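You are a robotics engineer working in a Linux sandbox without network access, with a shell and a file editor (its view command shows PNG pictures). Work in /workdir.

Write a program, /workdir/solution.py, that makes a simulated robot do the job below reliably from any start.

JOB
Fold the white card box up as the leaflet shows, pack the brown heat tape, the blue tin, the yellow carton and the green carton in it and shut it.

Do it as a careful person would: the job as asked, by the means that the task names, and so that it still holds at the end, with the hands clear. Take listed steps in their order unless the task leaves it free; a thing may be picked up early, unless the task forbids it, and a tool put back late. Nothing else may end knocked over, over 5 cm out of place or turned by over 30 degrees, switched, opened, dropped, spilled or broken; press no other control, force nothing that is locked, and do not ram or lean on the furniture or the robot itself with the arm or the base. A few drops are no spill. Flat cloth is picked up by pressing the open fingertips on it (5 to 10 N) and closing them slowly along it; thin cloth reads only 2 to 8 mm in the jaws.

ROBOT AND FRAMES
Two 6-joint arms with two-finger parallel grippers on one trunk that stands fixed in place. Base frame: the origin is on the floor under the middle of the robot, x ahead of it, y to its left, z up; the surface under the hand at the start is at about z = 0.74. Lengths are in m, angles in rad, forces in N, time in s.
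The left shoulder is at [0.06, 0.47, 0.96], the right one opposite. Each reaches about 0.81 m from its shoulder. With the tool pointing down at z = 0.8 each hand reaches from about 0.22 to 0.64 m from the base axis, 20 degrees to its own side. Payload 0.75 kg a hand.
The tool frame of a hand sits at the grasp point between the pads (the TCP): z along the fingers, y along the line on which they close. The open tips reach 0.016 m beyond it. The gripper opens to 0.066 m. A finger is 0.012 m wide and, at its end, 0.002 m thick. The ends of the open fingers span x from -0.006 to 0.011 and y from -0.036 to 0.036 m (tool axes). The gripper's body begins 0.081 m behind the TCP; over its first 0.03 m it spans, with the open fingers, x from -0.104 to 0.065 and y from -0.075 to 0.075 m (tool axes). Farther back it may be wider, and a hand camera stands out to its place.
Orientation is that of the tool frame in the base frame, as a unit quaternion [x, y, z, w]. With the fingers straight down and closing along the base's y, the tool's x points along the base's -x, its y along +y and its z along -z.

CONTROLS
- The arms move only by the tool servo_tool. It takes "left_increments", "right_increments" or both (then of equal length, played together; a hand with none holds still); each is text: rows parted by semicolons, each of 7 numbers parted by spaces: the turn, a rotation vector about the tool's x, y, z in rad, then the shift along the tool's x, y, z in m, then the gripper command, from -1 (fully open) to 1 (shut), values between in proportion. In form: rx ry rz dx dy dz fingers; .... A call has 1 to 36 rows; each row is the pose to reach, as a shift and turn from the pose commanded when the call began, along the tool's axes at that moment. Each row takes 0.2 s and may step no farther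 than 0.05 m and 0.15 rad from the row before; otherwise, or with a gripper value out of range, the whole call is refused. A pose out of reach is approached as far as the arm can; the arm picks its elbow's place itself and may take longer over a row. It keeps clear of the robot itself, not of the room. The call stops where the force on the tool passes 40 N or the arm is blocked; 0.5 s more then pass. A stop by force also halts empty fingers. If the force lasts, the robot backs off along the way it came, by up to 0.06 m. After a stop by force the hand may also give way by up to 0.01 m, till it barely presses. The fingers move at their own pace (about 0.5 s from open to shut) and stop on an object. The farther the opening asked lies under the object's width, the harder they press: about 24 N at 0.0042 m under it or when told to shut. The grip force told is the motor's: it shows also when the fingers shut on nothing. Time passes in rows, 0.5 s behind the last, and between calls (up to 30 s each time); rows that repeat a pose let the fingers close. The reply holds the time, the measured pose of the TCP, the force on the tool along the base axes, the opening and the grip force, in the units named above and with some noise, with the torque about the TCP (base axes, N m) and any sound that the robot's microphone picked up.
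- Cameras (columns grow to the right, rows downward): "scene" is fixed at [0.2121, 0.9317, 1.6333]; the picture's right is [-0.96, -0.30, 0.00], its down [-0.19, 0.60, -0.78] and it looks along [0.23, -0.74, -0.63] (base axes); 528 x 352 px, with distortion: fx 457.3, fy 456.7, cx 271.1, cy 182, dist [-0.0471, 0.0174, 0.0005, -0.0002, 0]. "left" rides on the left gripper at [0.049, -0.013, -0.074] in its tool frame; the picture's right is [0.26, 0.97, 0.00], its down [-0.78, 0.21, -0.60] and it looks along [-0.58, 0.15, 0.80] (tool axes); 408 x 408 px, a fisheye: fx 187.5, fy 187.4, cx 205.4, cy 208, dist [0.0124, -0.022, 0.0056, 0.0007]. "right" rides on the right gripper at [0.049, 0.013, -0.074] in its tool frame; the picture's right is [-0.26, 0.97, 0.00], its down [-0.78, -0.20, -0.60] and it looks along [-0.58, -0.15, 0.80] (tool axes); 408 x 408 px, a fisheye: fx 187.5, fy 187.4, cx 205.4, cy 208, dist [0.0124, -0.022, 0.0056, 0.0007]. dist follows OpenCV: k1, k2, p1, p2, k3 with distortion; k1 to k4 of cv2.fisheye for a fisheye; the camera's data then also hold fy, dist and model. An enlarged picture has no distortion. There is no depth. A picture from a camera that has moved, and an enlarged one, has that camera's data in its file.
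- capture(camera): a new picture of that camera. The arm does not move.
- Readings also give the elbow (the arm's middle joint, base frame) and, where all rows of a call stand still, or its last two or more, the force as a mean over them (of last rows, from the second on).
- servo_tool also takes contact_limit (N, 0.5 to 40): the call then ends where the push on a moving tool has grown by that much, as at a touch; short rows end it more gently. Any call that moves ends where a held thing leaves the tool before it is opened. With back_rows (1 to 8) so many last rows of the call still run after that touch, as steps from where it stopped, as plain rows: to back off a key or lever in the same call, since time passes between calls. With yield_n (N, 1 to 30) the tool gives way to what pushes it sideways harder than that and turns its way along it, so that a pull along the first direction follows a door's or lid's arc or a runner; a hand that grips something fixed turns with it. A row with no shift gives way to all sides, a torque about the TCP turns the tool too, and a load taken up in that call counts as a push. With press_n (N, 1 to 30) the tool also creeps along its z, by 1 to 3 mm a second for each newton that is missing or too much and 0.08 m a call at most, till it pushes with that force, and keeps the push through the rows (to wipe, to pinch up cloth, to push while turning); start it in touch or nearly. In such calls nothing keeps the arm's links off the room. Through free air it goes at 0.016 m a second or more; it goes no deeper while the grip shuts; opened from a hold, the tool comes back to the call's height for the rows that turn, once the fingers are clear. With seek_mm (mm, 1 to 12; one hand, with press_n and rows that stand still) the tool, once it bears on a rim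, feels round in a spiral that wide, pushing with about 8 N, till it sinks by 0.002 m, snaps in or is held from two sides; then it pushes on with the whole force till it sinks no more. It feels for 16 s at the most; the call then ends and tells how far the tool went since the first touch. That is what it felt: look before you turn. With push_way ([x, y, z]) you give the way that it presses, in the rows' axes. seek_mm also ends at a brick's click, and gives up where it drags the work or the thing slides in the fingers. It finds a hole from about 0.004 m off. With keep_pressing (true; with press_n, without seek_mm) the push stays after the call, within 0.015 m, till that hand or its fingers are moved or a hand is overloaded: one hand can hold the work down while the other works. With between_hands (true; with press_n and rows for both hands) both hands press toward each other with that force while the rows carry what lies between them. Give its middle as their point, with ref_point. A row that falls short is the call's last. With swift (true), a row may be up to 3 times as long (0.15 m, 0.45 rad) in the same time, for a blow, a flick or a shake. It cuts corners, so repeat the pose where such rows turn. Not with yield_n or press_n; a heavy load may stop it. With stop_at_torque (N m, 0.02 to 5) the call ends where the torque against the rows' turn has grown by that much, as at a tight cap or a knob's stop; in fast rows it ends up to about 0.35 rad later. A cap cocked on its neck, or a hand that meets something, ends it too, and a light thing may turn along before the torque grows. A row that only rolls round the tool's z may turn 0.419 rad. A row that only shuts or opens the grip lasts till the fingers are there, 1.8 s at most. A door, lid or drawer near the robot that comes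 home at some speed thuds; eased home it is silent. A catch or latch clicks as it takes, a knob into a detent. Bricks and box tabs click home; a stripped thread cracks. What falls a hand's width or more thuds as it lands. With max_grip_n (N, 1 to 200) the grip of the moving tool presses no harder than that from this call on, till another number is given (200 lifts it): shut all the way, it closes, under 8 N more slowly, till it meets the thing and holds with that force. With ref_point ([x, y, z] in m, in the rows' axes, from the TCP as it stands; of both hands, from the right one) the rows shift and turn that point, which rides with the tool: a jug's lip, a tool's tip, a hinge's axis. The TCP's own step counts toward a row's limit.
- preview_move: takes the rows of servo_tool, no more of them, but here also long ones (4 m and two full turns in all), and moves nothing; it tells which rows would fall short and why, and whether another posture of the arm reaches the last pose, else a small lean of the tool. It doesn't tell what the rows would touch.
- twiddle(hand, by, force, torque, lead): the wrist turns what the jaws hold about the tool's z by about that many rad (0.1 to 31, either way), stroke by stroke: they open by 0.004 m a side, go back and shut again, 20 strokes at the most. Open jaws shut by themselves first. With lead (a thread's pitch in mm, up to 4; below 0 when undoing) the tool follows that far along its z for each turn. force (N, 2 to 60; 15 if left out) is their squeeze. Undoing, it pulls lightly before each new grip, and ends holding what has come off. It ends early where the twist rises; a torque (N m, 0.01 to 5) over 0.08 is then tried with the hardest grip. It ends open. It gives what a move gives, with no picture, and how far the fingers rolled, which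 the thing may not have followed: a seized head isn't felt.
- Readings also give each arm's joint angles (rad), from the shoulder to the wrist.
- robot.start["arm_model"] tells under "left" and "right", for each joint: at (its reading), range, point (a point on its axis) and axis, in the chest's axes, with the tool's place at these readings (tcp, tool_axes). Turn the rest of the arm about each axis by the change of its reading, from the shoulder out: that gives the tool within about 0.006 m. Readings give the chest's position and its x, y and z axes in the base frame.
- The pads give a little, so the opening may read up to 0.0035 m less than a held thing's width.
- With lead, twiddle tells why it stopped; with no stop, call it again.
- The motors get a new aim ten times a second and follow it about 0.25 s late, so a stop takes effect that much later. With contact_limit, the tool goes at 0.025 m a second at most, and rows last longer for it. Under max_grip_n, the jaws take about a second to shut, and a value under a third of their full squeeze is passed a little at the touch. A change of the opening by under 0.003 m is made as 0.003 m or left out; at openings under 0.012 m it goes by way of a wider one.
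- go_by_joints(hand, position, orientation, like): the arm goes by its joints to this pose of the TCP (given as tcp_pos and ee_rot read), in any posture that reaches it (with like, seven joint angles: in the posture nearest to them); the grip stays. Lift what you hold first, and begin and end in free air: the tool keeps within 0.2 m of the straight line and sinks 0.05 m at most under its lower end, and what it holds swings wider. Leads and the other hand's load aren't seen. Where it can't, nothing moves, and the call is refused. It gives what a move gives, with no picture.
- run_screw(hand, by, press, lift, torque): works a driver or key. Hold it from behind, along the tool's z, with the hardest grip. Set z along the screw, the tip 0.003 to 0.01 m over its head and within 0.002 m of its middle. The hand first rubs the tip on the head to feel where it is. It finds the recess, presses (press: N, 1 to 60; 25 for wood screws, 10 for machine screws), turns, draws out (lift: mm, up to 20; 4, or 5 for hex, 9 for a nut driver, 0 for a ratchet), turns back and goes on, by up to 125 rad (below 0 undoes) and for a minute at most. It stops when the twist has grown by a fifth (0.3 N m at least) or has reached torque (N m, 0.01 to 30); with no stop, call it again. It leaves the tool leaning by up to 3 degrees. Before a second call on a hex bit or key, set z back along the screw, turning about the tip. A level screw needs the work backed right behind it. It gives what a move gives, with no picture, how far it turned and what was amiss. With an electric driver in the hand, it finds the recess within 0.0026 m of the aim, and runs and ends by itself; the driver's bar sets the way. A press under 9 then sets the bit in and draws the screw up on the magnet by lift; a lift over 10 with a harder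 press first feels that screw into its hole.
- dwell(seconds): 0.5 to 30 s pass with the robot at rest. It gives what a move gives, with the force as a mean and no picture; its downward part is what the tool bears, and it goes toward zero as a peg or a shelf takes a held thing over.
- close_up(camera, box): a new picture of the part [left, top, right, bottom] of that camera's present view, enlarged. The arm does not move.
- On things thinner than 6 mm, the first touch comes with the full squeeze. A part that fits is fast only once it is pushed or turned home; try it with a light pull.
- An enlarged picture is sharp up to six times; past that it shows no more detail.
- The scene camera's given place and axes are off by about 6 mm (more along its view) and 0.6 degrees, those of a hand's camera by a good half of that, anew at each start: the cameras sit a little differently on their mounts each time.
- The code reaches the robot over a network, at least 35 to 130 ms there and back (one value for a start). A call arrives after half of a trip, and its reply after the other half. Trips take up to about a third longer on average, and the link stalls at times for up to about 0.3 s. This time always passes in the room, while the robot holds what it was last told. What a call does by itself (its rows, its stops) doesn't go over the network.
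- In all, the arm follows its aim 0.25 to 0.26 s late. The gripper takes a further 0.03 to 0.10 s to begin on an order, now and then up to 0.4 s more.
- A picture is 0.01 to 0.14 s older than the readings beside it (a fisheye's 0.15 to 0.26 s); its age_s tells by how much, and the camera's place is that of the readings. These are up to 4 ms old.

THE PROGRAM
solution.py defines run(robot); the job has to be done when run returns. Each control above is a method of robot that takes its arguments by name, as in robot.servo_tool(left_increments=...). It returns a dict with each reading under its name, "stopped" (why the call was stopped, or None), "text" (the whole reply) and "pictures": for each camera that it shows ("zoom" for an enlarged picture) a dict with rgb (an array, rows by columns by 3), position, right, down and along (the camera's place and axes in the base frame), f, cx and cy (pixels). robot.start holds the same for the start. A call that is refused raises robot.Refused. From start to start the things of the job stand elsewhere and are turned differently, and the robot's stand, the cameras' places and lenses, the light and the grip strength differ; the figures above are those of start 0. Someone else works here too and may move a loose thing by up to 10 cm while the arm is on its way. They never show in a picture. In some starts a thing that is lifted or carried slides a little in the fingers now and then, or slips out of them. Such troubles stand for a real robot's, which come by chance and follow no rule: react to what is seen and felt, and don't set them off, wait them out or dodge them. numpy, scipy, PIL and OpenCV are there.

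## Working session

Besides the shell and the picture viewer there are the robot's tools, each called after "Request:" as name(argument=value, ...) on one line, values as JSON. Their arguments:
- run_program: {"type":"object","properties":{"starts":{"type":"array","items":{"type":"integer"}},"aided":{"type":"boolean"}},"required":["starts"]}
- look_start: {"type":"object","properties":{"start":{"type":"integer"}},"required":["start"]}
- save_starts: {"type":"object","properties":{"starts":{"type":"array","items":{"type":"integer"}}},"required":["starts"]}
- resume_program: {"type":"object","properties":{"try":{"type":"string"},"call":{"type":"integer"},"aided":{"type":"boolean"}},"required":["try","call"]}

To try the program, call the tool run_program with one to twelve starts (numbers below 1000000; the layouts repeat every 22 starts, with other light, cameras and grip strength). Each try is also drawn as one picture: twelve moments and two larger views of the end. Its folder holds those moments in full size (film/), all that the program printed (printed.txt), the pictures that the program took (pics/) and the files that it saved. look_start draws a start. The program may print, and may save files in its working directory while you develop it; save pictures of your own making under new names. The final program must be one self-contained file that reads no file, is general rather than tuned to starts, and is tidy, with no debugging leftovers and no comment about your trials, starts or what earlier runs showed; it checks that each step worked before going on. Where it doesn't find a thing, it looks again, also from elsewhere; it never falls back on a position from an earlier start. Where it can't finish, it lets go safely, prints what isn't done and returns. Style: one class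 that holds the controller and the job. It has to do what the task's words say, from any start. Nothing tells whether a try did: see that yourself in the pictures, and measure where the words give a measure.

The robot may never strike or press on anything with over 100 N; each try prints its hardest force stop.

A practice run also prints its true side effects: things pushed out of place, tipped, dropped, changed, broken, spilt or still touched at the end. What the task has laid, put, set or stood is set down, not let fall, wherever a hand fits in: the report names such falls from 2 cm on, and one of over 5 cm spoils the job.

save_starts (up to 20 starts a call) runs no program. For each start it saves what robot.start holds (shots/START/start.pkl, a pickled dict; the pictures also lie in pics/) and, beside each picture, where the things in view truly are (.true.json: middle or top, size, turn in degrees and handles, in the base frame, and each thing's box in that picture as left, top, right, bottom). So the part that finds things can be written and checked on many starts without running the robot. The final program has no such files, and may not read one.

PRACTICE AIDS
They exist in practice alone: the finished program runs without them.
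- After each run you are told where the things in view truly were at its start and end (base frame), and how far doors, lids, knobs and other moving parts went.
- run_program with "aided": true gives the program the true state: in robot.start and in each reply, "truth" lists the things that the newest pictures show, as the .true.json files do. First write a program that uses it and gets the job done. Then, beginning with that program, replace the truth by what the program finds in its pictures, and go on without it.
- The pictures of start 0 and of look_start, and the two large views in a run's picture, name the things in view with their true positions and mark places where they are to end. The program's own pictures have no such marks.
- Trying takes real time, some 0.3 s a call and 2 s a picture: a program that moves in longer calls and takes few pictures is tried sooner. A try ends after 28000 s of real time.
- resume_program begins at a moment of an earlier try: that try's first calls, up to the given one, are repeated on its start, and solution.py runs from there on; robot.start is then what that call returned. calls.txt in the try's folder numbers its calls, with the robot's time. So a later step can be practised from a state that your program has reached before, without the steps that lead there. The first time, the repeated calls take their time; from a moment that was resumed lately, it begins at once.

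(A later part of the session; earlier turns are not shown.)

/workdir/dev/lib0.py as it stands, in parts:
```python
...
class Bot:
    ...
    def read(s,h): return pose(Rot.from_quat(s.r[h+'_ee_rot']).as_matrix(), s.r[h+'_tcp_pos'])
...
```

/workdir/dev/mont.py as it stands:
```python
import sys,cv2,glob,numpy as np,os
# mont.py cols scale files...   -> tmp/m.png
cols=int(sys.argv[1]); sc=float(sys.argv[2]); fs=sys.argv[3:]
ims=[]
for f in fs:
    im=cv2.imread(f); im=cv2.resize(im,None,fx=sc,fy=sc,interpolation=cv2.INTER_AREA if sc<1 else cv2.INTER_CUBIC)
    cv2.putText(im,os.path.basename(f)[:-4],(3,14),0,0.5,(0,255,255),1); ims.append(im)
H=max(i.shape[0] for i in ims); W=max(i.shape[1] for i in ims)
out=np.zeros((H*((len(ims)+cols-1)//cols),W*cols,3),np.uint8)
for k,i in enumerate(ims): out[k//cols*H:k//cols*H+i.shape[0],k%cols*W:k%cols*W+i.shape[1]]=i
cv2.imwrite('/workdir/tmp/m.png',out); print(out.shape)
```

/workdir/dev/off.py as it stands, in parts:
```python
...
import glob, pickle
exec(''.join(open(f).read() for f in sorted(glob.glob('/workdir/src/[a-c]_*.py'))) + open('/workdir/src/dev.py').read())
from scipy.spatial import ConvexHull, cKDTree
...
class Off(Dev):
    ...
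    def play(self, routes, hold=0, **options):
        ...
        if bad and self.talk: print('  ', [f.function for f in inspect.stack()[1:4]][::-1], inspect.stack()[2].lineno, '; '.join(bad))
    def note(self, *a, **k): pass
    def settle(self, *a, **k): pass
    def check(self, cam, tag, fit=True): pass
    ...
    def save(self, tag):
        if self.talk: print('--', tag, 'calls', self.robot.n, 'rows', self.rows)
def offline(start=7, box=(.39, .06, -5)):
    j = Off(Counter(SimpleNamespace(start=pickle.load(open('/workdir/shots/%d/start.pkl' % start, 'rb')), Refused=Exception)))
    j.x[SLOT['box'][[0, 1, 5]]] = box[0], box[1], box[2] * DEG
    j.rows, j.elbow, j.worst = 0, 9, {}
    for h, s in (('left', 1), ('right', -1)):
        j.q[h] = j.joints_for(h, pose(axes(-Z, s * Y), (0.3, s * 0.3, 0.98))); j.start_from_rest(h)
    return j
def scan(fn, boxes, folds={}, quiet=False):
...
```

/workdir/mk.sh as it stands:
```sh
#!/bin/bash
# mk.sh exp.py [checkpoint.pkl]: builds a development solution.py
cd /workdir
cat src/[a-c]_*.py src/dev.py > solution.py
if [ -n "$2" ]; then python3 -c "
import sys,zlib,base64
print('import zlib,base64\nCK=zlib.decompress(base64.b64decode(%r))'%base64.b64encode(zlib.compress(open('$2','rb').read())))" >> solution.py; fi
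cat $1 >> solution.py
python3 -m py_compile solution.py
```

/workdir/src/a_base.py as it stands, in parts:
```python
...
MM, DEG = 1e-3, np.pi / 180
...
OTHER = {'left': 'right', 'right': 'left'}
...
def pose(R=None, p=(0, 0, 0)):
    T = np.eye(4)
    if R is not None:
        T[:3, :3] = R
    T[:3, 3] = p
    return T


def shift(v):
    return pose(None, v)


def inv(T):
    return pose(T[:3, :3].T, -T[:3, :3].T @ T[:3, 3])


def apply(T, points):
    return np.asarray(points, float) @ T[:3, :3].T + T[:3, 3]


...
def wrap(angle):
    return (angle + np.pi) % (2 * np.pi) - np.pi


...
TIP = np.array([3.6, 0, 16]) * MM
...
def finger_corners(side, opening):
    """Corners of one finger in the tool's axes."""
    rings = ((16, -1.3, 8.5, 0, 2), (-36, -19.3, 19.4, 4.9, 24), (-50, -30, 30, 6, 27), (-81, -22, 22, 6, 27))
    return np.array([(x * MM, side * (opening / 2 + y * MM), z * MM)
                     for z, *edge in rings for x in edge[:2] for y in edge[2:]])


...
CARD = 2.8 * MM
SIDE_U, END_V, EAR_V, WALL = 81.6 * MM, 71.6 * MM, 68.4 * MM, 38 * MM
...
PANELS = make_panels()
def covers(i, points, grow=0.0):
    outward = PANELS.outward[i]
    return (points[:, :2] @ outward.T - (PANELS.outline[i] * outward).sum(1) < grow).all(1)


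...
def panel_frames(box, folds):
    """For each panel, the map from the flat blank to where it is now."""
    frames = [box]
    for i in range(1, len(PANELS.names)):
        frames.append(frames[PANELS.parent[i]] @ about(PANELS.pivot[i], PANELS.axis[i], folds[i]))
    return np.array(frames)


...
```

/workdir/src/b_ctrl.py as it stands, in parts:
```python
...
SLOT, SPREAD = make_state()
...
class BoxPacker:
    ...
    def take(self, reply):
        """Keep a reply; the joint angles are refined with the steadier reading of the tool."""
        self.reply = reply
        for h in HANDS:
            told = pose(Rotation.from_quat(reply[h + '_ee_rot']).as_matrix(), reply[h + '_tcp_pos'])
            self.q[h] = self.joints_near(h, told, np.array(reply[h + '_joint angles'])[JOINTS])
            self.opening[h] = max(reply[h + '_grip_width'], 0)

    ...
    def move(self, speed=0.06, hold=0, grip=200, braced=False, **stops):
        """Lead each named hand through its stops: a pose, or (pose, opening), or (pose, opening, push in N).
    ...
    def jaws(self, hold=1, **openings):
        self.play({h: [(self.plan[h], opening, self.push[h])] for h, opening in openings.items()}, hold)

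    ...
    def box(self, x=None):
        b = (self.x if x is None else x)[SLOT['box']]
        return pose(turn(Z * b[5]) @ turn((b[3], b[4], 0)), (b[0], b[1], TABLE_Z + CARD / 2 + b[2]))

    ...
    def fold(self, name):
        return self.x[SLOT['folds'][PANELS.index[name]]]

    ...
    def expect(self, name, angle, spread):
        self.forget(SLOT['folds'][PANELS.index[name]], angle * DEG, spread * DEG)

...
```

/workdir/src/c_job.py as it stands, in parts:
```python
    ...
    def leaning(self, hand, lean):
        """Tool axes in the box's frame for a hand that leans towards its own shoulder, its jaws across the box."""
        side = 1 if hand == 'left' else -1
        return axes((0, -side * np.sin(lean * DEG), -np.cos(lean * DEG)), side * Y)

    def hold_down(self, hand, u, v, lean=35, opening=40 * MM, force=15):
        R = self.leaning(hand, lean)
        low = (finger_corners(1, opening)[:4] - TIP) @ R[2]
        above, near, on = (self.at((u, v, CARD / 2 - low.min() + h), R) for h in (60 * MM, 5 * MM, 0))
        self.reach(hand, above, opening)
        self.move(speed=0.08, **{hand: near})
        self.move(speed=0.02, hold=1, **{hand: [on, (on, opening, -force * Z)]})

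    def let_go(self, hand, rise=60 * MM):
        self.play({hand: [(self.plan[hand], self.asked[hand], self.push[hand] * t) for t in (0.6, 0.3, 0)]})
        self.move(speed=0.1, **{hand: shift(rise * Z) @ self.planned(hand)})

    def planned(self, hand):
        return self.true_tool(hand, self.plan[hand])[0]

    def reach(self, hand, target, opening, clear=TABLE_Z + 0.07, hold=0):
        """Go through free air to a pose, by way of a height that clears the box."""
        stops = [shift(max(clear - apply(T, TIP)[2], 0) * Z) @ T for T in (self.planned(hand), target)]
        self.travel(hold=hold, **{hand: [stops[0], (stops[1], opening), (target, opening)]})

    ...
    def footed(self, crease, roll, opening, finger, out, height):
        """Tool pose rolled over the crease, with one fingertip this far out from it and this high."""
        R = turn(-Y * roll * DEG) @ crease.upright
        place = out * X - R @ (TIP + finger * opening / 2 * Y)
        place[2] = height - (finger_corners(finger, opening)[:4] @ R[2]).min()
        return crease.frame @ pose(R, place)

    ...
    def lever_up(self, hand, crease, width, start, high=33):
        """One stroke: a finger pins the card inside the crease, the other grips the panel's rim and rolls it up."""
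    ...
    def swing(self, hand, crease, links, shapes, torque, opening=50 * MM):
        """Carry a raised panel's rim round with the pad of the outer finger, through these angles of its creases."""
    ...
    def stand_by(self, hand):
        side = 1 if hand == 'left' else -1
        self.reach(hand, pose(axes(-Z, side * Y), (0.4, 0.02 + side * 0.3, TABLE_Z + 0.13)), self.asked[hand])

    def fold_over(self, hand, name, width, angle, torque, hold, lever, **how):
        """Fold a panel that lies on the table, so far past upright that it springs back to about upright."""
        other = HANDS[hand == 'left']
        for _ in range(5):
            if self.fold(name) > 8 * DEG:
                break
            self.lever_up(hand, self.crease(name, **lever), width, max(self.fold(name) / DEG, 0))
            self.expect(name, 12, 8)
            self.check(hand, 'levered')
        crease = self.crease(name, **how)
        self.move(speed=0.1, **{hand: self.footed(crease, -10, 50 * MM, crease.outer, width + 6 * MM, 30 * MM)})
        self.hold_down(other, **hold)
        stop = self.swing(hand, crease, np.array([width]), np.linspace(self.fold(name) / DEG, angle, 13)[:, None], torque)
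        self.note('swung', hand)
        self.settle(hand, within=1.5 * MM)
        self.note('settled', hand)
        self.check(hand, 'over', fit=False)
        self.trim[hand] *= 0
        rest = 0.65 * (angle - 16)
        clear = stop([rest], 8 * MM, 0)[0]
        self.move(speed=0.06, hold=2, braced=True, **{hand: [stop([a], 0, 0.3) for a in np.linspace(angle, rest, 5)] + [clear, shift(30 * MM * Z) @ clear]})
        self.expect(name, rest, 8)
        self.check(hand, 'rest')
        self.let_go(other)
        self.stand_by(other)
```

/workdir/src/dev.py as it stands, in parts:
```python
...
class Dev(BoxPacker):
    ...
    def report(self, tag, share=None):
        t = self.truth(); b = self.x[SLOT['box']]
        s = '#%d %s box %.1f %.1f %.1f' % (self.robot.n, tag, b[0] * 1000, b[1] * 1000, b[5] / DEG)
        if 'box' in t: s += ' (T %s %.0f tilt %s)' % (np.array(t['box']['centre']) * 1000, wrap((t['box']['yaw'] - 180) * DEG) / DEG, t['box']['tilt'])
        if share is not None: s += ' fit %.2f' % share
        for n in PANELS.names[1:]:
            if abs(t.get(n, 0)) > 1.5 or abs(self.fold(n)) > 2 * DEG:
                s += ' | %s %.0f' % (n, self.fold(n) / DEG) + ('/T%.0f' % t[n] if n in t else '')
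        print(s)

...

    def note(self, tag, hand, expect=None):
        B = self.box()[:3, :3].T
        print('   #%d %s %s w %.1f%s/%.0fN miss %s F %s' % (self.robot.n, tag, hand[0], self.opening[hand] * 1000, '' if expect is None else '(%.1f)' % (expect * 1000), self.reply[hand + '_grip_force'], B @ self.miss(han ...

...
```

```bash
cd /workdir
cat >> src/c_job.py <<'EOF'

    # ------------------------------------------------------------ pushing at a panel that stands free

    def frames_with(self, **angles):
        folds = self.x[SLOT['folds']].copy()
        for name, angle in angles.items():
            folds[PANELS.index[name]] = angle * DEG
        return panel_frames(self.box(), folds)

    def against(self, frame, name, point, R, opening=0.0):
        """Tool pose that has the fingertips at a point of a panel, backed off till the fingers just touch its outer face."""
        tool = pose(R, apply(frame, (*point, 0)) - R @ TIP)
        rings = np.array([finger_corners(side, opening).reshape(4, 4, 3) for side in (1, -1)])
        t = np.linspace(0, 1, 27)[:, None, None, None]
        points = apply(inv(frame) @ tool, (rings[:, 0] + t * (rings[:, 1] - rings[:, 0])).reshape(-1, 3))
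        depth = points[covers(PANELS.index[name], points, MM), 2].max() + CARD / 2
        return shift(-depth * frame[:3, 2]) @ tool

    def fold_ear(self, hand, name, angle=158, lean=15):
        i, R = PANELS.index[name], self.box()[:3, :3] @ self.leaning(hand, lean)
        point = (np.sign(PANELS.pivot[i, 0]) * (SIDE_U + 17 * MM), PANELS.way[i, 1] * (EAR_V + 30 * MM))

        def stop(a, back=0.0, force=0.0):
            frame = self.frames_with(**{name: a})[i]
            return shift(-back * frame[:3, 2]) @ self.against(frame, name, point, R), 0, force * frame[:3, 2]

        start, rest = self.fold(name) / DEG, 0.65 * (angle - 16)
        first = stop(start, 7 * MM)[0]
        self.reach(hand, shift(35 * MM * Z) @ first, 0)
        self.move(speed=0.06, hold=2, **{hand: [first] + [stop(a, 0, 1.2) for a in np.linspace(start, angle, 14)]})
        self.note('ear', hand)
        self.check(hand, 'over', fit=False)
        last = stop(rest, 10 * MM)[0]
        self.move(speed=0.07, hold=2, **{hand: [stop(a) for a in np.linspace(angle, rest, 5)] + [last, shift(40 * MM * Z) @ last]})
        self.expect(name, rest, 8)
        self.check(hand, 'rest')
EOF
cat > exp/e13.py <<'EOF'
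def job(j):
    for hand, end, v in (('left', 'front', -.045), ('right', 'back', .045)):
        j.stand_by(hand)
        j.hold_down(OTHER[hand], 0, v, lean=36 if hand == 'left' else 25, force=10)
        for s in '+-':
            j.fold_ear(hand, end + ' ear' + s, lean=18 if s == '+' else 10)
        j.let_go(OTHER[hand])
        j.save(end)
EOF
cat > tmp/s.py <<'EOF'
exec(open('dev/off.py').read()); exec(open('exp/e13.py').read())
scan(job,[(.391,.05,-2),(.365,.06,0),(.365,.03,-10),(.34,.09,0)],{'side+':73,'side-':73})
EOF
python3 tmp/s.py;  ./mk.sh exp/e13.py runs/031_start7/ck_end.pkl
```

```text
(0.391, 0.05, -2) ok hands 11 dummy/dummy@reach
(0.365, 0.06, 0) ok hands 11 dummy/dummy@reach
(0.365, 0.03, -10) ok wristbend 19 r@hold_down; hands 12 dummy/dummy@reach
(0.34, 0.09, 0) ok wristbend 22 l@fold_ear; hands 11 dummy/dummy@reach
```

Request:
resume_program(try="031_start7", call=64, aided=true)

```text
start 7: the program ran to its end; ended at 182 s after 32 calls; force stops 0; side effects: none; picture: runs/032_start7/film.png
truly, at the start (base frame, m): white card box middle [0.401, 0.051, 0.741], turned 175.0 degrees; brown heat tape middle [0.572, 0.182, 0.748], turned -19.0 degrees; white card box inside top [0.401, 0.05, 0.743], turned 175.0 degrees; blue tin middle [0.584, 0.081, 0.748], turned -91.0 degrees; yellow carton middle [0.565, -0.011, 0.748], turned -175.0 degrees; green carton middle [0.591, -0.101, 0.748], turned 74.0 degrees; white card box right lid wing middle [0.295, -0.119, 0.741], turned to 0.0 degrees (shut 90.0, open 0.0); white card box lid middle [0.386, -0.124, 0.741], turned to 0.0 degrees (shut 90.0, open 0.0); white card box lid flap middle [0.379, -0.205, 0.741], turned to 0.0 degrees (shut 90.0, open 0.0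); white card box right back ear middle [0.293, -0.03, 0.741], turned to 0.0 degrees (shut 90.0, open 0.0); white card box back wall middle [0.393, -0.039, 0.741], turned to -0.0 degrees (shut 90.0, open 0.0); brass thumb nut middle [0.325, -0.313, 0.773], turned -90.0 degrees; white card box right front ear middle [0.309, 0.151, 0.741], turned to 0.0 degrees (shut 90.0, open 0.0); white card box left lid wing middle [0.476, -0.135, 0.741], turned to 0.0 degrees (shut 90.0, open 0.0); white card box wall top middle [0.411, 0.164, 0.741], turned to 0.0 degrees (shut 90.0, open 0.0); white card box front wall middle [0.409, 0.142, 0.741], turned to -0.0 degrees (shut 90.0, open 0.0)
truly, at the end (base frame, m): white card box middle [0.39, 0.051, 0.741], turned 178.0 degrees; brown heat tape middle [0.572, 0.182, 0.748], turned -19.0 degrees; blue tin middle [0.584, 0.081, 0.748], turned -91.0 degrees; yellow carton middle [0.565, -0.011, 0.748], turned -175.0 degrees; green carton middle [0.591, -0.101, 0.748], turned 74.0 degrees; white card box right back ear middle [0.318, -0.017, 0.768], turned to 85.9 degrees (shut 90.0, open 0.0); white card box left front ear middle [0.46, 0.121, 0.768], turned to 80.6 degrees (shut 90.0, open 0.0); white card box right front ear middle [0.324, 0.124, 0.768], turned to 82.6 degrees (shut 90.0, open 0.0); white card box front wall middle [0.393, 0.142, 0.742], turned to 0.2 degrees (shut 90.0, open 0.0); white card box wall top middle [0.393, 0.164, 0.742], turned to -0.0 degrees (shut 90.0, open 0.0); white card box back wall middle [0.387, -0.04, 0.741], turned to 0.0 degrees (shut 90.0, open 0.0); white card box right side middle [0.301, 0.053, 0.759], turned to 65.6 degrees (shut 90.0, open 0.0); white card box inner wall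 middle [0.394, 0.186, 0.742], turned to -0.0 degrees (shut 90.0, open 0.0); white card box left side middle [0.479, 0.048, 0.759], turned to 66.3 degrees (shut 90.0, open 0.0); white card box right lid wing middle [0.294, -0.125, 0.742], turned to 0.0 degrees (shut 90.0, open 0.0); white card box lid middle [0.385, -0.125, 0.741], turned to -0.0 degrees (shut 90.0, open 0.0)
truly, parts that move: white card box right lid wing turns from 90 (shut) to 0 (open) degrees: 0 at the start, 0 to 0 on the way, 0 at the end; white card box lid turns from 90 (shut) to 0 (open) degrees: 0 at the start, -0.2 to 0 on the way, -0 at the end; white card box lid flap turns from 90 (shut) to 0 (open) degrees: 0 at the start, 0 to 0 on the way, 0 at the end; white card box right back ear turns from 90 (shut) to 0 (open) degrees: 0 at the start, -0.2 to 163 on the way, 85.9 at the end; white card box back wall turns from 90 (shut) to 0 (open) degrees: -0 at the start, -0 to 0.2 on the way, 0 at the end; white card box right front ear turns from 90 (shut) to 0 (open) degrees: 0 at the start, -0.2 to 156.8 on the way, 82.6 at the end; white card box left lid wing turns from 90 (shut) to 0 (open) degrees: 0 at the start, 0 to 0 on the way, 0 at the end; white card box wall top turns from 90 (shut) to 0 (open) degrees: 0 at the start, 0 to 0 on the way, -0 at the end
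   #70 ear l w 0.0/26N miss [2.5 1.2 1.9] F [-10.4   8.1   2.0]
#71 over box 391.6 50.0 -1.6 (T [390.0  50.0 741.0] -2 tilt 0) | side+ 64/T64 | side- 72/T72 | front ear+ 153/T153
#73 rest box 391.2 50.9 -1.5 (T [390.0  50.0 741.0] -2 tilt 0) fit 0.90 | side+ 63/T63 | side- 70/T72 | front ear+ 82/T81
   #75 ear l w 0.0/26N miss [-2.9 -2.0  1.1] F [-4.6  7.5  3.1]
#76 over box 391.2 50.9 -1.5 (T [390.0  50.0 741.0] -2 tilt 0) | side+ 63/T63 | side- 68/T68 | front ear+ 81/T81 | front ear- 157/T157
#78 rest box 389.7 50.3 -1.6 (T [390.0  50.0 741.0] -2 tilt 0) fit 0.82 | side+ 63/T63 | side- 67/T67 | front ear+ 81/T81 | front ear- 84/T83
CHECKPOINT front call 80
   #86 ear r w 0.0/26N miss [ 2.5 -0.8  2.1] F [-12.4 -13.0   2.9]
#87 over box 389.7 50.3 -1.6 (T [390.0  51.0 741.0] -2 tilt 0) | side+ 66/T66 | side- 67/T67 | front ear+ 81/T81 | front ear- 83/T83 | back ear+ 159/T159
#89 rest box 390.8 50.0 -1.5 (T [390.0  51.0 741.0] -2 tilt 0) fit 0.71 | side+ 66/T66 | side- 65/T67 | front ear+ 81/T81 | front ear- 83/T83 | back ear+ 83/T83
   #91 ear r w 0.0/26N miss [-3.9  1.9  1.0] F [-3.5 -9.2  3.0]
#92 over box 390.8 50.0 -1.5 (T [390.0  51.0 741.0] -2 tilt 0) | side+ 66/T66 | side- 66/T66 | front ear+ 81/T81 | front ear- 83/T83 | back ear+ 83/T83 | back ear- 163/T163
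#94 rest box 390.5 50.3 -1.5 (T [390.0  51.0 741.0] -2 tilt 0) fit 0.74 | side+ 66/T66 | side- 65/T66 | front ear+ 81/T81 | front ear- 83/T83 | back ear+ 83 | back ear- 86/T86
CHECKPOINT back call 96
CHECKPOINT end call 96
```

```bash
cd /workdir && python3 - <<'EOF'
s=open('src/c_job.py').read()
s=s.replace('''    def against(self, frame, name, point, R, opening=0.0):
        """Tool pose that has the fingertips at a point of a panel, backed off till the fingers just touch its outer face."""
        tool = pose(R, apply(frame, (*point, 0)) - R @ TIP)
        rings = np.array([finger_corners(side, opening).reshape(4, 4, 3) for side in (1, -1)])''','''    def against(self, frame, name, point, R, opening=0.0, finger=0):
        """Tool pose with a fingertip (0: both) at a point of a panel, backed off till it just touches the outer face."""
        tool = pose(R, apply(frame, (*point, 0)) - R @ (TIP + finger * opening / 2 * Y))
        rings = np.array([finger_corners(side, opening).reshape(4, 4, 3) for side in ((finger,) if finger else (1, -1))])''')
s+='''
    # ------------------------------------------------------------ the front wall

    def raise_front(self):
        hand, how = 'left', dict(towards=-X)
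        for _ in range(5):
            if self.fold('top') + self.fold('inner') > 8 * DEG:
                break
            self.lever_up(hand, self.crease('top', **how), 41.8 * MM, max((self.fold('top') + self.fold('inner')) / DEG, 0), high=45)
            self.expect('top', 6, 4)
            self.expect('inner', 5, 4)
            self.check(hand, 'levered')
        crease = self.crease('front', **how)
        self.move(speed=0.1, left=self.footed(crease, -10, 50 * MM, crease.outer, 86 * MM, 30 * MM))
        self.hold_down('right', 0, -0.035, lean=38, opening=25 * MM)
        start = np.array([self.fold(name) / DEG for name in ('front', 'top', 'inner')])
        shapes = np.linspace(start, (90, 25, 20), 14)
        stop = self.swing(hand, crease, np.array([38.1, 6.7, 35.1]) * MM, shapes, 0.16, opening=40 * MM)
        self.note('swung', hand)
        self.check(hand, 'over', fit=False)
        clear = stop((45, 10, 8), 10 * MM, 0)[0]
        self.move(speed=0.08, hold=2, braced=True, left=[stop(a, 0, 0.3) for a in np.linspace(shapes[-1], (45, 10, 8), 5)] + [clear, shift(25 * MM * Z) @ clear])
        for name, angle in (('front', 45), ('top', 10), ('inner', 8)):
            self.expect(name, angle, 6)
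        self.check(hand, 'rest')

    def roll_front(self):
        hand, i = 'left', PANELS.index['inner']
        crease = self.crease('front', towards=-X)
        R = crease.frame[:3, :3] @ crease.upright

        def stop(angles, clear, force, back=0.0):
            """The inner finger on the inner wall; the outer one stays this far outside the front wall."""
            frame = self.frames_with(front=angles[0], top=angles[1], inner=angles[2])[i]
            place = shift(-back * frame[:3, 2]) @ self.against(frame, 'inner', (0, 0.141), R, 0, crease.inner)
            opening = max(CARD / 2 + clear - apply(inv(crease.frame) @ place, TIP)[0], 2 * MM)
            return place @ shift(crease.outer * opening / 2 * Y), opening, force * frame[:3, 2]

        start = [self.fold(name) / DEG for name in ('front', 'top', 'inner')]
        first = stop(start, 15 * MM, 0, 8 * MM)
        self.move(speed=0.08, left=[(shift(30 * MM * Z) @ first[0], first[1]), first])
        path = [stop(a, 15 * MM, 2) for a in np.linspace(start, (90, 25, 20), 6)]
        path += [stop(a, 15 * MM, 4) for a in np.linspace((90, 25, 20), (90, 70, 55), 7)[1:]]
        self.move(speed=0.05, hold=1, braced=True, left=path)
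        self.note('down', hand); self.check(hand, 'down', fit=False)
        self.move(speed=0.03, hold=1, left=[stop((90, 73, 58), 0, 3)])
        self.note('held', hand); self.check(hand, 'held', fit=False)
        for a in ((90, 80, 70), (90, 85, 80), (90, 90, 90)):
            self.move(speed=0.02, hold=1, left=[stop(a, 0, 0)])
            self.note(a, hand); self.check(hand, 'pinch', fit=False)
        self.play({hand: [(self.plan[hand], 3 * MM, 0 * Z)]}, hold=2)
        self.note('shut', hand); self.check(hand, 'shut', fit=False)
        self.jaws(left=30 * MM)
        self.move(speed=0.06, hold=2, left=shift(60 * MM * Z) @ self.planned(hand))
        self.check(hand, 'rest')
'''
open('src/c_job.py','w').write(s)
EOF
cat > exp/e14.py <<'EOF'
def job(j):
    j.stand_by('right')
    j.raise_front(); j.save('raised')
    j.roll_front()
    j.let_go('right')
EOF
cat > tmp/s.py <<'EOF'
exec(open('dev/off.py').read()); exec(open('exp/e14.py').read())
scan(job,[(.391,.05,-2),(.365,.06,0),(.365,.03,-10),(.34,.09,0)],{'side+':66,'side-':66,'front ear+':82,'front ear-':82,'back ear+':82,'back ear-':82})
EOF
python3 tmp/s.py;  ./mk.sh exp/e14.py runs/032_start7/ck_end.pkl
```

```text
(0.391, 0.05, -2) ok hands 1 rail/dummy@roll_front
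(0.365, 0.06, 0) ok hands 1 rail/dummy@roll_front
(0.365, 0.03, -10) ok wristbend 19 r@hold_down; hands 1 rail/dummy@roll_front
(0.34, 0.09, 0) ok hands 1 rail/dummy@roll_front
```

```bash
cd /workdir && sed -i "s/self.hold_down('right', 0, -0.035, lean=38, opening=25 \* MM)/self.hold_down('right', 0, -0.05, lean=40, opening=25 * MM)/" src/c_job.py && python3 tmp/s.py;  ./mk.sh exp/e14.py runs/032_start7/ck_end.pkl
```

```text
(0.391, 0.05, -2) ok table 29 rcam@hold_down; hands 15 rail/dummy@roll_front
(0.365, 0.06, 0) ok table 29 rcam@hold_down; hands 15 rail/dummy@roll_front
(0.365, 0.03, -10) ok wristbend 19 r@hold_down; table 29 rcam@hold_down; hands 15 rail/dummy@roll_front
(0.34, 0.09, 0) ok table 29 rcam@hold_down; hands 15 rail/dummy@roll_front
```

Request:
resume_program(try="032_start7", call=96, aided=true)

```text
start 7: the program ran to its end; ended at 244 s after 35 calls; force stops 0; side effects: none; picture: runs/033_start7/film.png
truly, at the start (base frame, m): white card box middle [0.401, 0.051, 0.741], turned 175.0 degrees; brown heat tape middle [0.572, 0.182, 0.748], turned -19.0 degrees; white card box inside top [0.401, 0.05, 0.743], turned 175.0 degrees; blue tin middle [0.584, 0.081, 0.748], turned -91.0 degrees; yellow carton middle [0.565, -0.011, 0.748], turned -175.0 degrees; green carton middle [0.591, -0.101, 0.748], turned 74.0 degrees; white card box right lid wing middle [0.295, -0.119, 0.741], turned to 0.0 degrees (shut 90.0, open 0.0); white card box lid middle [0.386, -0.124, 0.741], turned to 0.0 degrees (shut 90.0, open 0.0); white card box lid flap middle [0.379, -0.205, 0.741], turned to 0.0 degrees (shut 90.0, open 0.0); white card box right back ear middle [0.293, -0.03, 0.741], turned to 0.0 degrees (shut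 90.0, open 0.0); white card box back wall middle [0.393, -0.039, 0.741], turned to -0.0 degrees (shut 90.0, open 0.0); brass thumb nut middle [0.325, -0.313, 0.773], turned -90.0 degrees; white card box right front ear middle [0.309, 0.151, 0.741], turned to 0.0 degrees (shut 90.0, open 0.0); white card box left lid wing middle [0.476, -0.135, 0.741], turned to 0.0 degrees (shut 90.0, open 0.0); white card box wall top middle [0.411, 0.164, 0.741], turned to 0.0 degrees (shut 90.0, open 0.0); white card box front wall middle [0.409, 0.142, 0.741], turned to -0.0 degrees (shut 90.0, open 0.0)
truly, at the end (base frame, m): white card box middle [0.387, 0.037, 0.741], turned 175.0 degrees; brown heat tape middle [0.572, 0.182, 0.748], turned -19.0 degrees; white card box inside top [0.387, 0.035, 0.743], turned 175.0 degrees; blue tin middle [0.584, 0.081, 0.748], turned -91.0 degrees; yellow carton middle [0.565, -0.011, 0.748], turned -175.0 degrees; green carton middle [0.591, -0.101, 0.748], turned 74.0 degrees; white card box inner wall middle [0.395, 0.128, 0.797], turned to 36.4 degrees (shut 90.0, open 0.0); white card box wall top middle [0.396, 0.131, 0.776], turned to 10.5 degrees (shut 90.0, open 0.0); white card box front wall middle [0.395, 0.119, 0.757], turned to 55.5 degrees (shut 90.0, open 0.0); white card box right back ear middle [0.315, -0.027, 0.766], turned to 85.8 degrees (shut 90.0, open 0.0); white card box back wall middle [0.38, -0.054, 0.742], turned to 0.0 degrees (shut 90.0, open 0.0); white card box left back ear middle [0.448, -0.04, 0.766], turned to 82.8 degrees (shut 90.0, open 0.0); white card box left front ear middle [0.458, 0.103, 0.766], turned to 80.6 degrees (shut 90.0, open 0.0); white card box right front ear middle [0.329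, 0.113, 0.767], turned to 82.7 degrees (shut 90.0, open 0.0); white card box right side middle [0.3, 0.044, 0.76], turned to 71.9 degrees (shut 90.0, open 0.0); white card box left side middle [0.474, 0.029, 0.76], turned to 72.7 degrees (shut 90.0, open 0.0)
truly, parts that move: white card box right lid wing turns from 90 (shut) to 0 (open) degrees: 0 at the start, 0 to 0 on the way, 0 at the end; white card box lid turns from 90 (shut) to 0 (open) degrees: 0 at the start, 0 to 0 on the way, -0 at the end; white card box lid flap turns from 90 (shut) to 0 (open) degrees: 0 at the start, 0 to 0 on the way, 0 at the end; white card box right back ear turns from 90 (shut) to 0 (open) degrees: 0 at the start, -0.2 to 163 on the way, 85.8 at the end; white card box back wall turns from 90 (shut) to 0 (open) degrees: -0 at the start, -0 to 0.3 on the way, 0 at the end; white card box right front ear turns from 90 (shut) to 0 (open) degrees: 0 at the start, -0.2 to 156.8 on the way, 82.7 at the end; white card box left lid wing turns from 90 (shut) to 0 (open) degrees: 0 at the start, 0 to 0 on the way, 0 at the end; white card box wall top turns from 90 (shut) to 0 (open) degrees: 0 at the start, 0 to 26.4 on the way, 10.5 at the end
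 [-0.8 -1.8  1.0] F [-7.2  8.4  3.5]
#111 over box 385.2 37.7 -4.4 (T [386.0  38.0 741.0] -4 tilt 0) | front 88/T88 | top 11/T11 | inner 38/T38 | side+ 66/T66 | side- 66/T66 | front ear+ 90/T90 | front ear- 90/T90 | back ear+ 83/T83 | back ear- 86/T86
#113 rest box 385.6 37.1 -4.4 (T [386.0  38.0 741.0] -4 tilt 0) fit 0.69 | front 45/T44 | top 2/T3 | inner 22/T23 | side+ 66/T66 | side- 66/T66 | front ear+ 80/T81 | front ear- 83/T83 | back ear+ 85/T83 | back ear- 86/T86
CHECKPOINT raised call 113
   #115 down l w 42.6/0N miss [-0.8 -3.8 21.5] F [-9.2  4.0 29.7]
#116 down box 385.6 37.1 -4.4 (T [387.0  37.0 741.0] -5 tilt 0) | front 96/T96 | top 10/T10 | inner 64/T64 | side+ 69/T69 | side- 69/T69 | front ear+ 104/T104 | front ear- 105/T105 | back ear+ 83/T83 | back ear- 86/T86
   #117 held l w 26.2/0N miss [-0.8 -6.5 20.9] F [-15.5  11.6  25.0]
#118 held box 385.6 37.1 -4.4 (T [387.0  37.0 741.0] -5 tilt 0) | front 96/T96 | top 12/T12 | inner 68/T68 | side+ 71/T71 | side- 70/T70 | front ear+ 108/T108 | front ear- 108/T108 | back ear+ 83/T83 | back ear- 86/T86
   #119 (90, 80, 70) l w 22.3/0N miss [ -0.6 -12.5  25.5] F [-5.4  3.4 28.8]
#120 pinch box 385.6 37.1 -4.4 (T [387.0  37.0 741.0] -5 tilt 0) | front 97/T97 | top 15/T15 | inner 67/T67 | side+ 72/T72 | side- 72/T72 | front ear+ 110/T110 | front ear- 111/T111 | back ear+ 83/T83 | back ear- 86/T86
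   #121 (90, 85, 80) l w 18.0/9N miss [ -0.3 -15.9  28.5] F [-4.4 -2.2 31.4]
#122 pinch box 385.6 37.1 -4.4 (T [387.0  37.0 741.0] -5 tilt 0) | front 97/T97 | top 21/T21 | inner 61/T61 | side+ 73/T73 | side- 73/T73 | front ear+ 114/T114 | front ear- 114/T114 | back ear+ 83/T83 | back ear- 86/T86
   #123 (90, 90, 90) l w 10.6/3N miss [  0.1 -16.2  30.4] F [-2.7 -1.3 22.5]
#124 pinch box 385.6 37.1 -4.4 (T [387.0  37.0 741.0] -5 tilt 0) | front 97/T97 | top 22/T22 | inner 59/T59 | side+ 73/T73 | side- 73/T73 | front ear+ 114/T114 | front ear- 114/T114 | back ear+ 83/T83 | back ear- 86/T86
   #125 shut l w 4.5/5N miss [  0.7 -14.0  30.3] F [-4.1 -0.1 22.9]
#126 shut box 385.6 37.1 -4.4 (T [387.0  37.0 741.0] -5 tilt 0) | front 97/T97 | top 24/T24 | inner 57/T57 | side+ 73/T73 | side- 73/T73 | front ear+ 115/T115 | front ear- 115/T115 | back ear+ 83/T83 | back ear- 86/T86
#129 rest box 386.6 35.1 -5.0 (T [387.0  37.0 741.0] -5 tilt 0) fit 0.72 | front 56/T56 | top 10/T10 | inner 36/T36 | side+ 73/T73 | side- 72/T72 | front ear+ 80/T81 | front ear- 82/T83 | back ear+ 83/T83 | back ear- 86/T86
CHECKPOINT end call 131
```

```bash
cd /workdir && head -8 runs/033_start7/printed.txt | cut -c1-170; ls runs/033_start7/*.jpg; python3 dev/mont.py 3 0.55 runs/033_start7/o111* runs/033_start7/o116* runs/033_start7/o129*
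```

```text
   #100 squeezed l w 50.4(50.9)/16N miss [-2.4  0.8 -1.4] F [-3.9  4.7 19.5]
   #101 top l w 39.9(46.6)/9N miss [-1.3  3.4 -4.2] F [-11.7  15.8  27.6]
#104 levered box 385.2 37.7 -4.4 (T [386.0  38.0 742.0] -4 tilt 0) fit 0.97 | top 3/T3 | inner 22/T22 | side+ 66/T66 | side- 67/T66 | front ear+ 80/T80 | front ear- 84/T8
   #110 swung l w 40.0/0N miss [-0.8 -1.8  1.0] F [-7.2  8.4  3.5]
#111 over box 385.2 37.7 -4.4 (T [386.0  38.0 741.0] -4 tilt 0) | front 88/T88 | top 11/T11 | inner 38/T38 | side+ 66/T66 | side- 66/T66 | front ear+ 90/T90 | front ear- 
#113 rest box 385.6 37.1 -4.4 (T [386.0  38.0 741.0] -4 tilt 0) fit 0.69 | front 45/T44 | top 2/T3 | inner 22/T23 | side+ 66/T66 | side- 66/T66 | front ear+ 80/T81 | fron
CHECKPOINT raised call 113
   #115 down l w 42.6/0N miss [-0.8 -3.8 21.5] F [-9.2  4.0 29.7]
runs/033_start7/o104_levered.jpg
runs/033_start7/o111_over.jpg
runs/033_start7/o113_rest.jpg
runs/033_start7/o116_down.jpg
runs/033_start7/o118_held.jpg
runs/033_start7/o120_pinch.jpg
runs/033_start7/o122_pinch.jpg
runs/033_start7/o124_pinch.jpg
runs/033_start7/o126_shut.jpg
runs/033_start7/o129_rest.jpg
(449, 1347, 3)
```

View /workdir/tmp/m.png

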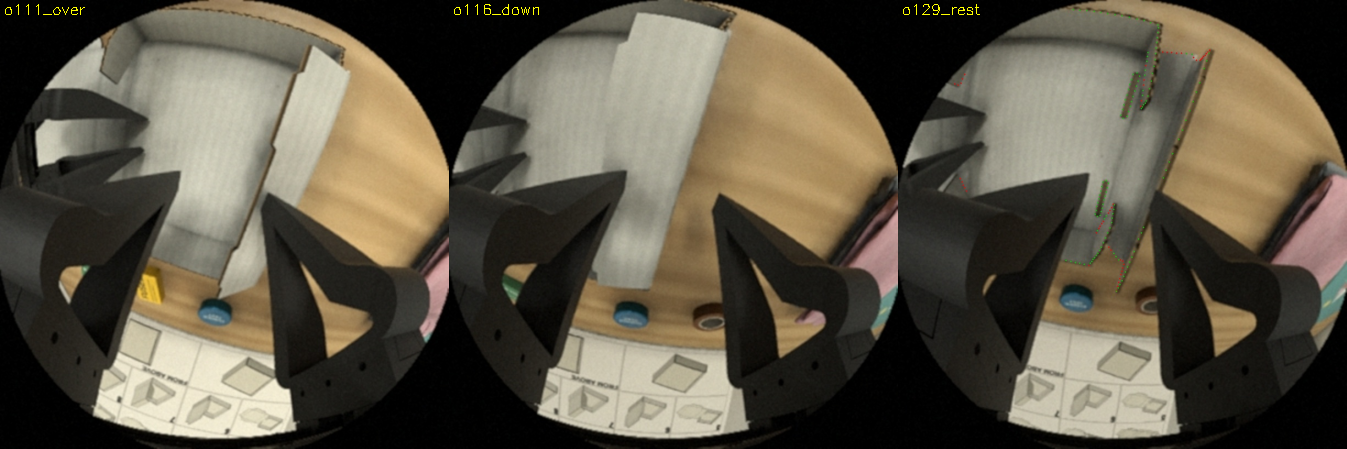

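```bash
cd /workdir
python3 - <<'EOF'
s=open('src/c_job.py').read()
s=s.replace("""        self.settle(hand, within=1.5 * MM)
        self.note('settled', hand)
""","""        self.settle(hand, within=1.5 * MM)
        self.take(self.robot.dwell(seconds=8))
        self.note('settled', hand)
""").replace("        rest = 0.65 * (angle - 16)\n        clear","        rest = 0.58 * angle\n        clear")
s=s.replace("""
    # ------------------------------------------------------------ the front wall
""","""
    def square_side(self, hand, name, lean):
        i, R = PANELS.index[name], self.box()[:3, :3] @ self.leaning(hand, lean)
        point = (np.sign(PANELS.pivot[i, 0]) * (SIDE_U + 26 * MM), 0.04)

        def stop(a, back=0.0, force=0.0):
            frame = self.frames_with(**{name: a})[i]
            return shift(-back * frame[:3, 2]) @ self.against(frame, name, point, R), 0, force * frame[:3, 2]

        start = self.fold(name) / DEG
        first = stop(start, 6 * MM)[0]
        self.reach(hand, shift(25 * MM * Z) @ first, 0)
        self.move(speed=0.04, hold=8, **{hand: [first] + [stop(a, 0, 2) for a in np.linspace(start, 95, 4)]})
        self.check(hand, 'pushed', fit=False)
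        self.move(speed=0.05, hold=2, **{hand: [first, shift(30 * MM * Z) @ first]})
        self.check(hand, 'squared')

    # ------------------------------------------------------------ the front wall
""")
s=s.replace("shapes = np.linspace(start, (90, 25, 20), 14)","shapes = np.linspace(start, (89, 11, 38), 14)").replace("(45, 10, 8)","(45, 3, 23)").replace("('top', 10), ('inner', 8))","('top', 3), ('inner', 23))").replace("self.expect('top', 6, 4)\n            self.expect('inner', 5, 4)","self.expect('top', 2, 2)\n            self.expect('inner', 18, 8)").replace("high=45","high=36")
a=s.index("        path = [stop(a, 15 * MM, 2)"); b=s.index("        self.play({hand: [(self.plan[hand], 3 * MM, 0 * Z)]}")
s=s[:a]+"""        path = [stop(a, 15 * MM, 2) for a in np.linspace(start, (87, 11, 40), 6)]
        path += [stop(a, 15 * MM, 4) for a in np.linspace((87, 11, 40), (87, 20, 90), 5)[1:]]
        self.move(speed=0.05, hold=1, braced=True, left=path)
        self.note('down', hand); self.check(hand, 'down', fit=False)
        for a, clear, force in (((87, 30, 110), 12, 6), ((89, 32, 112), 0, 5), ((90, 42, 118), 0, 0), ((90, 60, 112), 0, 0), ((90, 80, 100), 0, 0)):
            self.move(speed=0.02, hold=1, left=[stop(a, clear * MM, force)])
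            self.note(a, hand); self.check(hand, 'pinch', fit=False)
"""+s[b:]
open('src/c_job.py','w').write(s)
s=open('src/dev.py').read()
s=s.replace("""            if abs(t.get(n, 0)) > 1.5 or abs(self.fold(n)) > 2 * DEG:
                s += ' | %s %.0f' % (n, self.fold(n) / DEG) + ('/T%.0f' % t[n] if n in t else '')""","""            a = t.get(n, self.fold(n) / DEG); said = self.__dict__.setdefault('said', {})
            off = n in t and abs(self.fold(n) / DEG - a) > 3
            if abs(a - said.get(n, 0)) > 1.4 or off:
                s += ' | %s %s%.0f' % (n, '%.0f/T' % (self.fold(n) / DEG) if off else '' if n in t else '~', a); said[n] = a""")
s=s.replace("""        s = '#%d %s box %.1f %.1f %.1f' % (self.robot.n, tag, b[0] * 1000, b[1] * 1000, b[5] / DEG)
        if 'box' in t: s += ' (T %s %.0f tilt %s)' % (np.array(t['box']['centre']) * 1000, wrap((t['box']['yaw'] - 180) * DEG) / DEG, t['box']['tilt'])""","""        s = '#%d %s %.0f %.0f %.0f' % (self.robot.n, tag, b[0] * 1000, b[1] * 1000, b[5] / DEG)
        if 'box' in t:
            c = t['box']['centre']; yaw = wrap((t['box']['yaw'] - 180) * DEG)
            if np.linalg.norm(b[:2] - c[:2]) > .0028 or abs(yaw - b[5]) > 1.5 * DEG or t['box']['tilt']: s += ' (T %.0f %.0f %.0f tilt %s)' % (c[0] * 1000, c[1] * 1000, yaw / DEG, t['box']['tilt'])""")
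s=s.replace("    def note(self, tag, hand, expect=None):\n","    notes = True\n\n    def note(self, tag, hand, expect=None):\n        if not self.notes: return\n")
open('src/dev.py','w').write(s)
s=open('dev/off.py').read()
s=s.replace("    def note(","    def take(self, r):\n        if r is not None: Dev.take(self, r)\n    def note(").replace("Refused=Exception)","Refused=Exception, dwell=lambda **k: None)")
open('dev/off.py','w').write(s)
EOF
cat > exp/e15.py <<'EOF'
def job(j):
    if not hasattr(j, 'rested'): j.rested = dict(j.plan); j.x[SLOT['left'][8]] += 0.6 * MM
    j.notes = False
    j.stand_by('right')
    for name, u, ll, sl in (('side-', .015, 5, 14), ('side+', -.015, 14, 22)):
        j.fold_over('left', name, 37 * MM, 144, 0.16, hold=dict(u=u, v=-.045, lean=36, force=17, opening=.05), lever=dict(along=.04, lean=ll), along=.045, lean=sl)
    j.save('sides')
    for hand, end, v in (('right', 'back', .045), ('left', 'front', -.045)):
        j.stand_by(hand)
        j.hold_down(OTHER[hand], 0, v, lean=36 if hand == 'left' else 25, force=10, opening=.025)
        for s in '+-':
            j.fold_ear(hand, end + ' ear' + s, lean=18 if s == '+' else 10)
        if hand == 'left':
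            for s in '-+': j.square_side(hand, 'side' + s, lean=18 if s == '+' else 10)
        j.let_go(OTHER[hand])
    j.save('ears')
    j.stand_by('right')
    j.raise_front(); j.save('raised'); j.notes = True
    j.roll_front()
    j.let_go('right')
EOF
./mk.sh exp/e15.py runs/011_start7/ck_cal.pkl
```

```text
(no output)
```

Request:
resume_program(try="011_start7", call=15, aided=true)

```text
start 7: the program ran to its end; ended at 258 s after 111 calls; force stops 1, the hardest at 56 N; side effects: spares box is still touched; spares box inner is still touched; picture: runs/034_start7/film.png
truly, at the start (base frame, m): white card box middle [0.401, 0.051, 0.741], turned 175.0 degrees; brown heat tape middle [0.572, 0.182, 0.748], turned -19.0 degrees; white card box inside top [0.401, 0.05, 0.743], turned 175.0 degrees; blue tin middle [0.584, 0.081, 0.748], turned -91.0 degrees; yellow carton middle [0.565, -0.011, 0.748], turned -175.0 degrees; green carton middle [0.591, -0.101, 0.748], turned 74.0 degrees; white card box right lid wing middle [0.295, -0.119, 0.741], turned to 0.0 degrees (shut 90.0, open 0.0); white card box lid middle [0.386, -0.124, 0.741], turned to 0.0 degrees (shut 90.0, open 0.0); white card box lid flap middle [0.379, -0.205, 0.741], turned to 0.0 degrees (shut 90.0, open 0.0); white card box right back ear middle [0.293, -0.03, 0.741], turned to 0.0 degrees (shut 90.0, open 0.0); white card box back wall middle [0.393, -0.039, 0.741], turned to -0.0 degrees (shut 90.0, open 0.0); brass thumb nut middle [0.325, -0.313, 0.773], turned -90.0 degrees; white card box right front ear middle [0.309, 0.151, 0.741], turned to 0.0 degrees (shut 90.0, open 0.0); white card box left lid wing middle [0.476, -0.135, 0.741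], turned to 0.0 degrees (shut 90.0, open 0.0); white card box wall top middle [0.411, 0.164, 0.741], turned to 0.0 degrees (shut 90.0, open 0.0); white card box front wall middle [0.409, 0.142, 0.741], turned to -0.0 degrees (shut 90.0, open 0.0)
truly, at the end (base frame, m): white card box middle [0.38, 0.048, 0.742], turned 176.0 degrees; brown heat tape middle [0.572, 0.182, 0.748], turned -19.0 degrees; white card box inside top [0.38, 0.046, 0.743], turned 176.0 degrees; blue tin middle [0.584, 0.081, 0.748], turned -91.0 degrees; yellow carton middle [0.565, -0.011, 0.748], turned -175.0 degrees; green carton middle [0.591, -0.101, 0.748], turned 74.0 degrees; white card box inner wall middle [0.388, 0.183, 0.741], turned to 0.4 degrees (shut 90.0, open 0.0); white card box back wall middle [0.374, -0.042, 0.742], turned to 0.2 degrees (shut 90.0, open 0.0); white card box wall top middle [0.387, 0.161, 0.742], turned to -0.3 degrees (shut 90.0, open 0.0); white card box right back ear middle [0.313, -0.018, 0.763], turned to 85.2 degrees (shut 90.0, open 0.0); white card box front wall middle [0.385, 0.139, 0.742], turned to -0.0 degrees (shut 90.0, open 0.0); white card box left back ear middle [0.458, -0.047, 0.76], turned to 0.1 degrees (shut 90.0, open 0.0); white card box right side middle [0.296, 0.053, 0.76], turned to 81.7 degrees (shut 90.0, open 0.0); white card box left front ear middle [0.468, 0.134, 0.76], turned to 1.4 degrees (shut 90.0, open 0.0); white card box left side middle [0.463, 0.043, 0.761], turned to 83.5 degrees (shut 90.0, open 0.0); white card box right front ear middle [0.323, 0.122, 0.764], turned to 84.5 degrees (shut 90.0, open 0.0)
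truly, parts that move: white card box right lid wing turns from 90 (shut) to 0 (open) degrees: 0 at the start, 0 to 0 on the way, 0 at the end; white card box lid turns from 90 (shut) to 0 (open) degrees: 0 at the start, -0.2 to 0 on the way, -0.2 at the end; white card box lid flap turns from 90 (shut) to 0 (open) degrees: 0 at the start, 0 to 0 on the way, 0 at the end; white card box right back ear turns from 90 (shut) to 0 (open) degrees: 0 at the start, -14.1 to 162 on the way, 85.2 at the end; white card box back wall turns from 90 (shut) to 0 (open) degrees: -0 at the start, -0.1 to 0.9 on the way, 0.2 at the end; white card box right front ear turns from 90 (shut) to 0 (open) degrees: 0 at the start, -14.1 to 160.5 on the way, 84.5 at the end; white card box left lid wing turns from 90 (shut) to 0 (open) degrees: 0 at the start, 0 to 0.1 on the way, 0 at the end; white card box wall top turns from 90 (shut) to 0 (open) degrees: 0 at the start, -0.3 to 15.1 on the way, -0.3 at the end
#23 levered 404 49 -5 fit 0.95 | side- 14
#33 over 404 49 -5 | side- 139 | front ear- -10 | back ear- -10
#35 rest 404 48 -5 fit 0.90 | side- 82 | front ear- -1 | back ear- -1
#45 levered 399 49 -4 fit 0.97 | side+ 7
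#52 levered 389 52 -5 fit 0.95 | side+ 17
#61 over 389 52 -5 | side+ 142 | front ear+ -15 | back ear+ -15
#63 rest 388 52 -4 fit 0.75 | side+ 84 | front ear+ -2 | back ear+ -2
CHECKPOINT sides call 66
#73 over 388 52 -4 | side+ 104 | back ear+ 8
#75 rest 384 52 -6 fit 0.60 | side+ 84 | back ear+ 2
#78 over 384 52 -6 | side- 77 | back ear- 162
#80 rest 384 51 -6 fit 0.75 | side- 76 | back ear- 85
#89 over 384 51 -6 | side+ 115 | front ear+ 2
#91 rest 379 53 -3 fit 0.83 | side+ 84 | back ear+ -0
#94 over 379 53 -3 | side- 77 | front ear- 160
#96 rest 378 53 -3 fit 0.79 | side- 76 | front ear- 85
#99 pushed 378 53 -3 | side- 92
#101 squared 378 52 -3 fit 0.69 | side- 82
#104 pushed 378 52 -3 | side+ 102
#106 squared 378 52 -3 fit 0.85 | side+ 84
CHECKPOINT ears call 108
#116 levered 379 48 -4 fit 0.78 | top 2 | inner 10
#123 over 379 48 -4 | top 15
#125 rest 378 47 -4 fit 0.71
CHECKPOINT raised call 125
n.py", line 431, in move
    self.play(routes, hold, max_grip_n=grip)
    ~~~~~~~~~^^^^^^^^^^^^^^^^^^^^^^^^^^^^^^^
  File "solution.py", line 465, in play
    raise Stopped(self.reply['stopped'] or 'a move fell short')
<run_path>.Stopped: stopped in row 10 (left hand): the force on the tool passed its limit at 56 N (the readings are from after the stop); the commanded pose is now the measured one

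CHECKPOINT end call 126
```

```bash
cd /workdir && python3 - <<'EOF'
s=open('src/c_job.py').read()
s=s.replace("""        point = (np.sign(PANELS.pivot[i, 0]) * (SIDE_U + 17 * MM), PANELS.way[i, 1] * (EAR_V + 30 * MM))

        def stop(a, back=0.0, force=0.0):
            frame = self.frames_with(**{name: a})[i]
            return shift(-back * frame[:3, 2]) @ self.against(frame, name, point, R), 0, force * frame[:3, 2]
""","""        side, opening = np.sign(PANELS.pivot[i, 0]), 24 * MM
        point = (side * (SIDE_U + 10 * MM), PANELS.way[i, 1] * (EAR_V + 34 * MM))
        finger = side * np.sign(R[:, 1] @ self.box()[:3, 0])

        def stop(a, back=0.0, force=0.0):
            frame = self.frames_with(**{name: a})[i]
            return shift(-back * frame[:3, 2]) @ self.against(frame, name, point, R, opening, finger), opening, force * frame[:3, 2]
""").replace("self.reach(hand, shift(35 * MM * Z) @ first, 0)","self.reach(hand, shift(38 * MM * Z) @ first, opening)")
open('src/c_job.py','w').write(s)
EOF
cat > exp/e16.py <<'EOF'
def job(j):
    j.notes = False
    for hand, end, v in (('right', 'back', .045), ('left', 'front', -.045)):
        j.stand_by(hand)
        j.hold_down(OTHER[hand], 0, v, lean=36 if hand == 'left' else 25, force=10, opening=.025)
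        for s in '+-':
            j.fold_ear(hand, end + ' ear' + s, lean=18 if s == '+' else 10)
        if hand == 'left':
            for s in '-+': j.square_side(hand, 'side' + s, lean=18 if s == '+' else 10)
        j.let_go(OTHER[hand])
    j.save('ears')
    if min(j.fold('front ear+'), j.fold('front ear-')) < 1: return
    j.stand_by('right')
    j.raise_front(); j.save('raised'); j.notes = True
    j.roll_front()
    j.let_go('right')
EOF
./mk.sh exp/e16.py runs/034_start7/ck_sides.pkl
```

```text
(no output)
```

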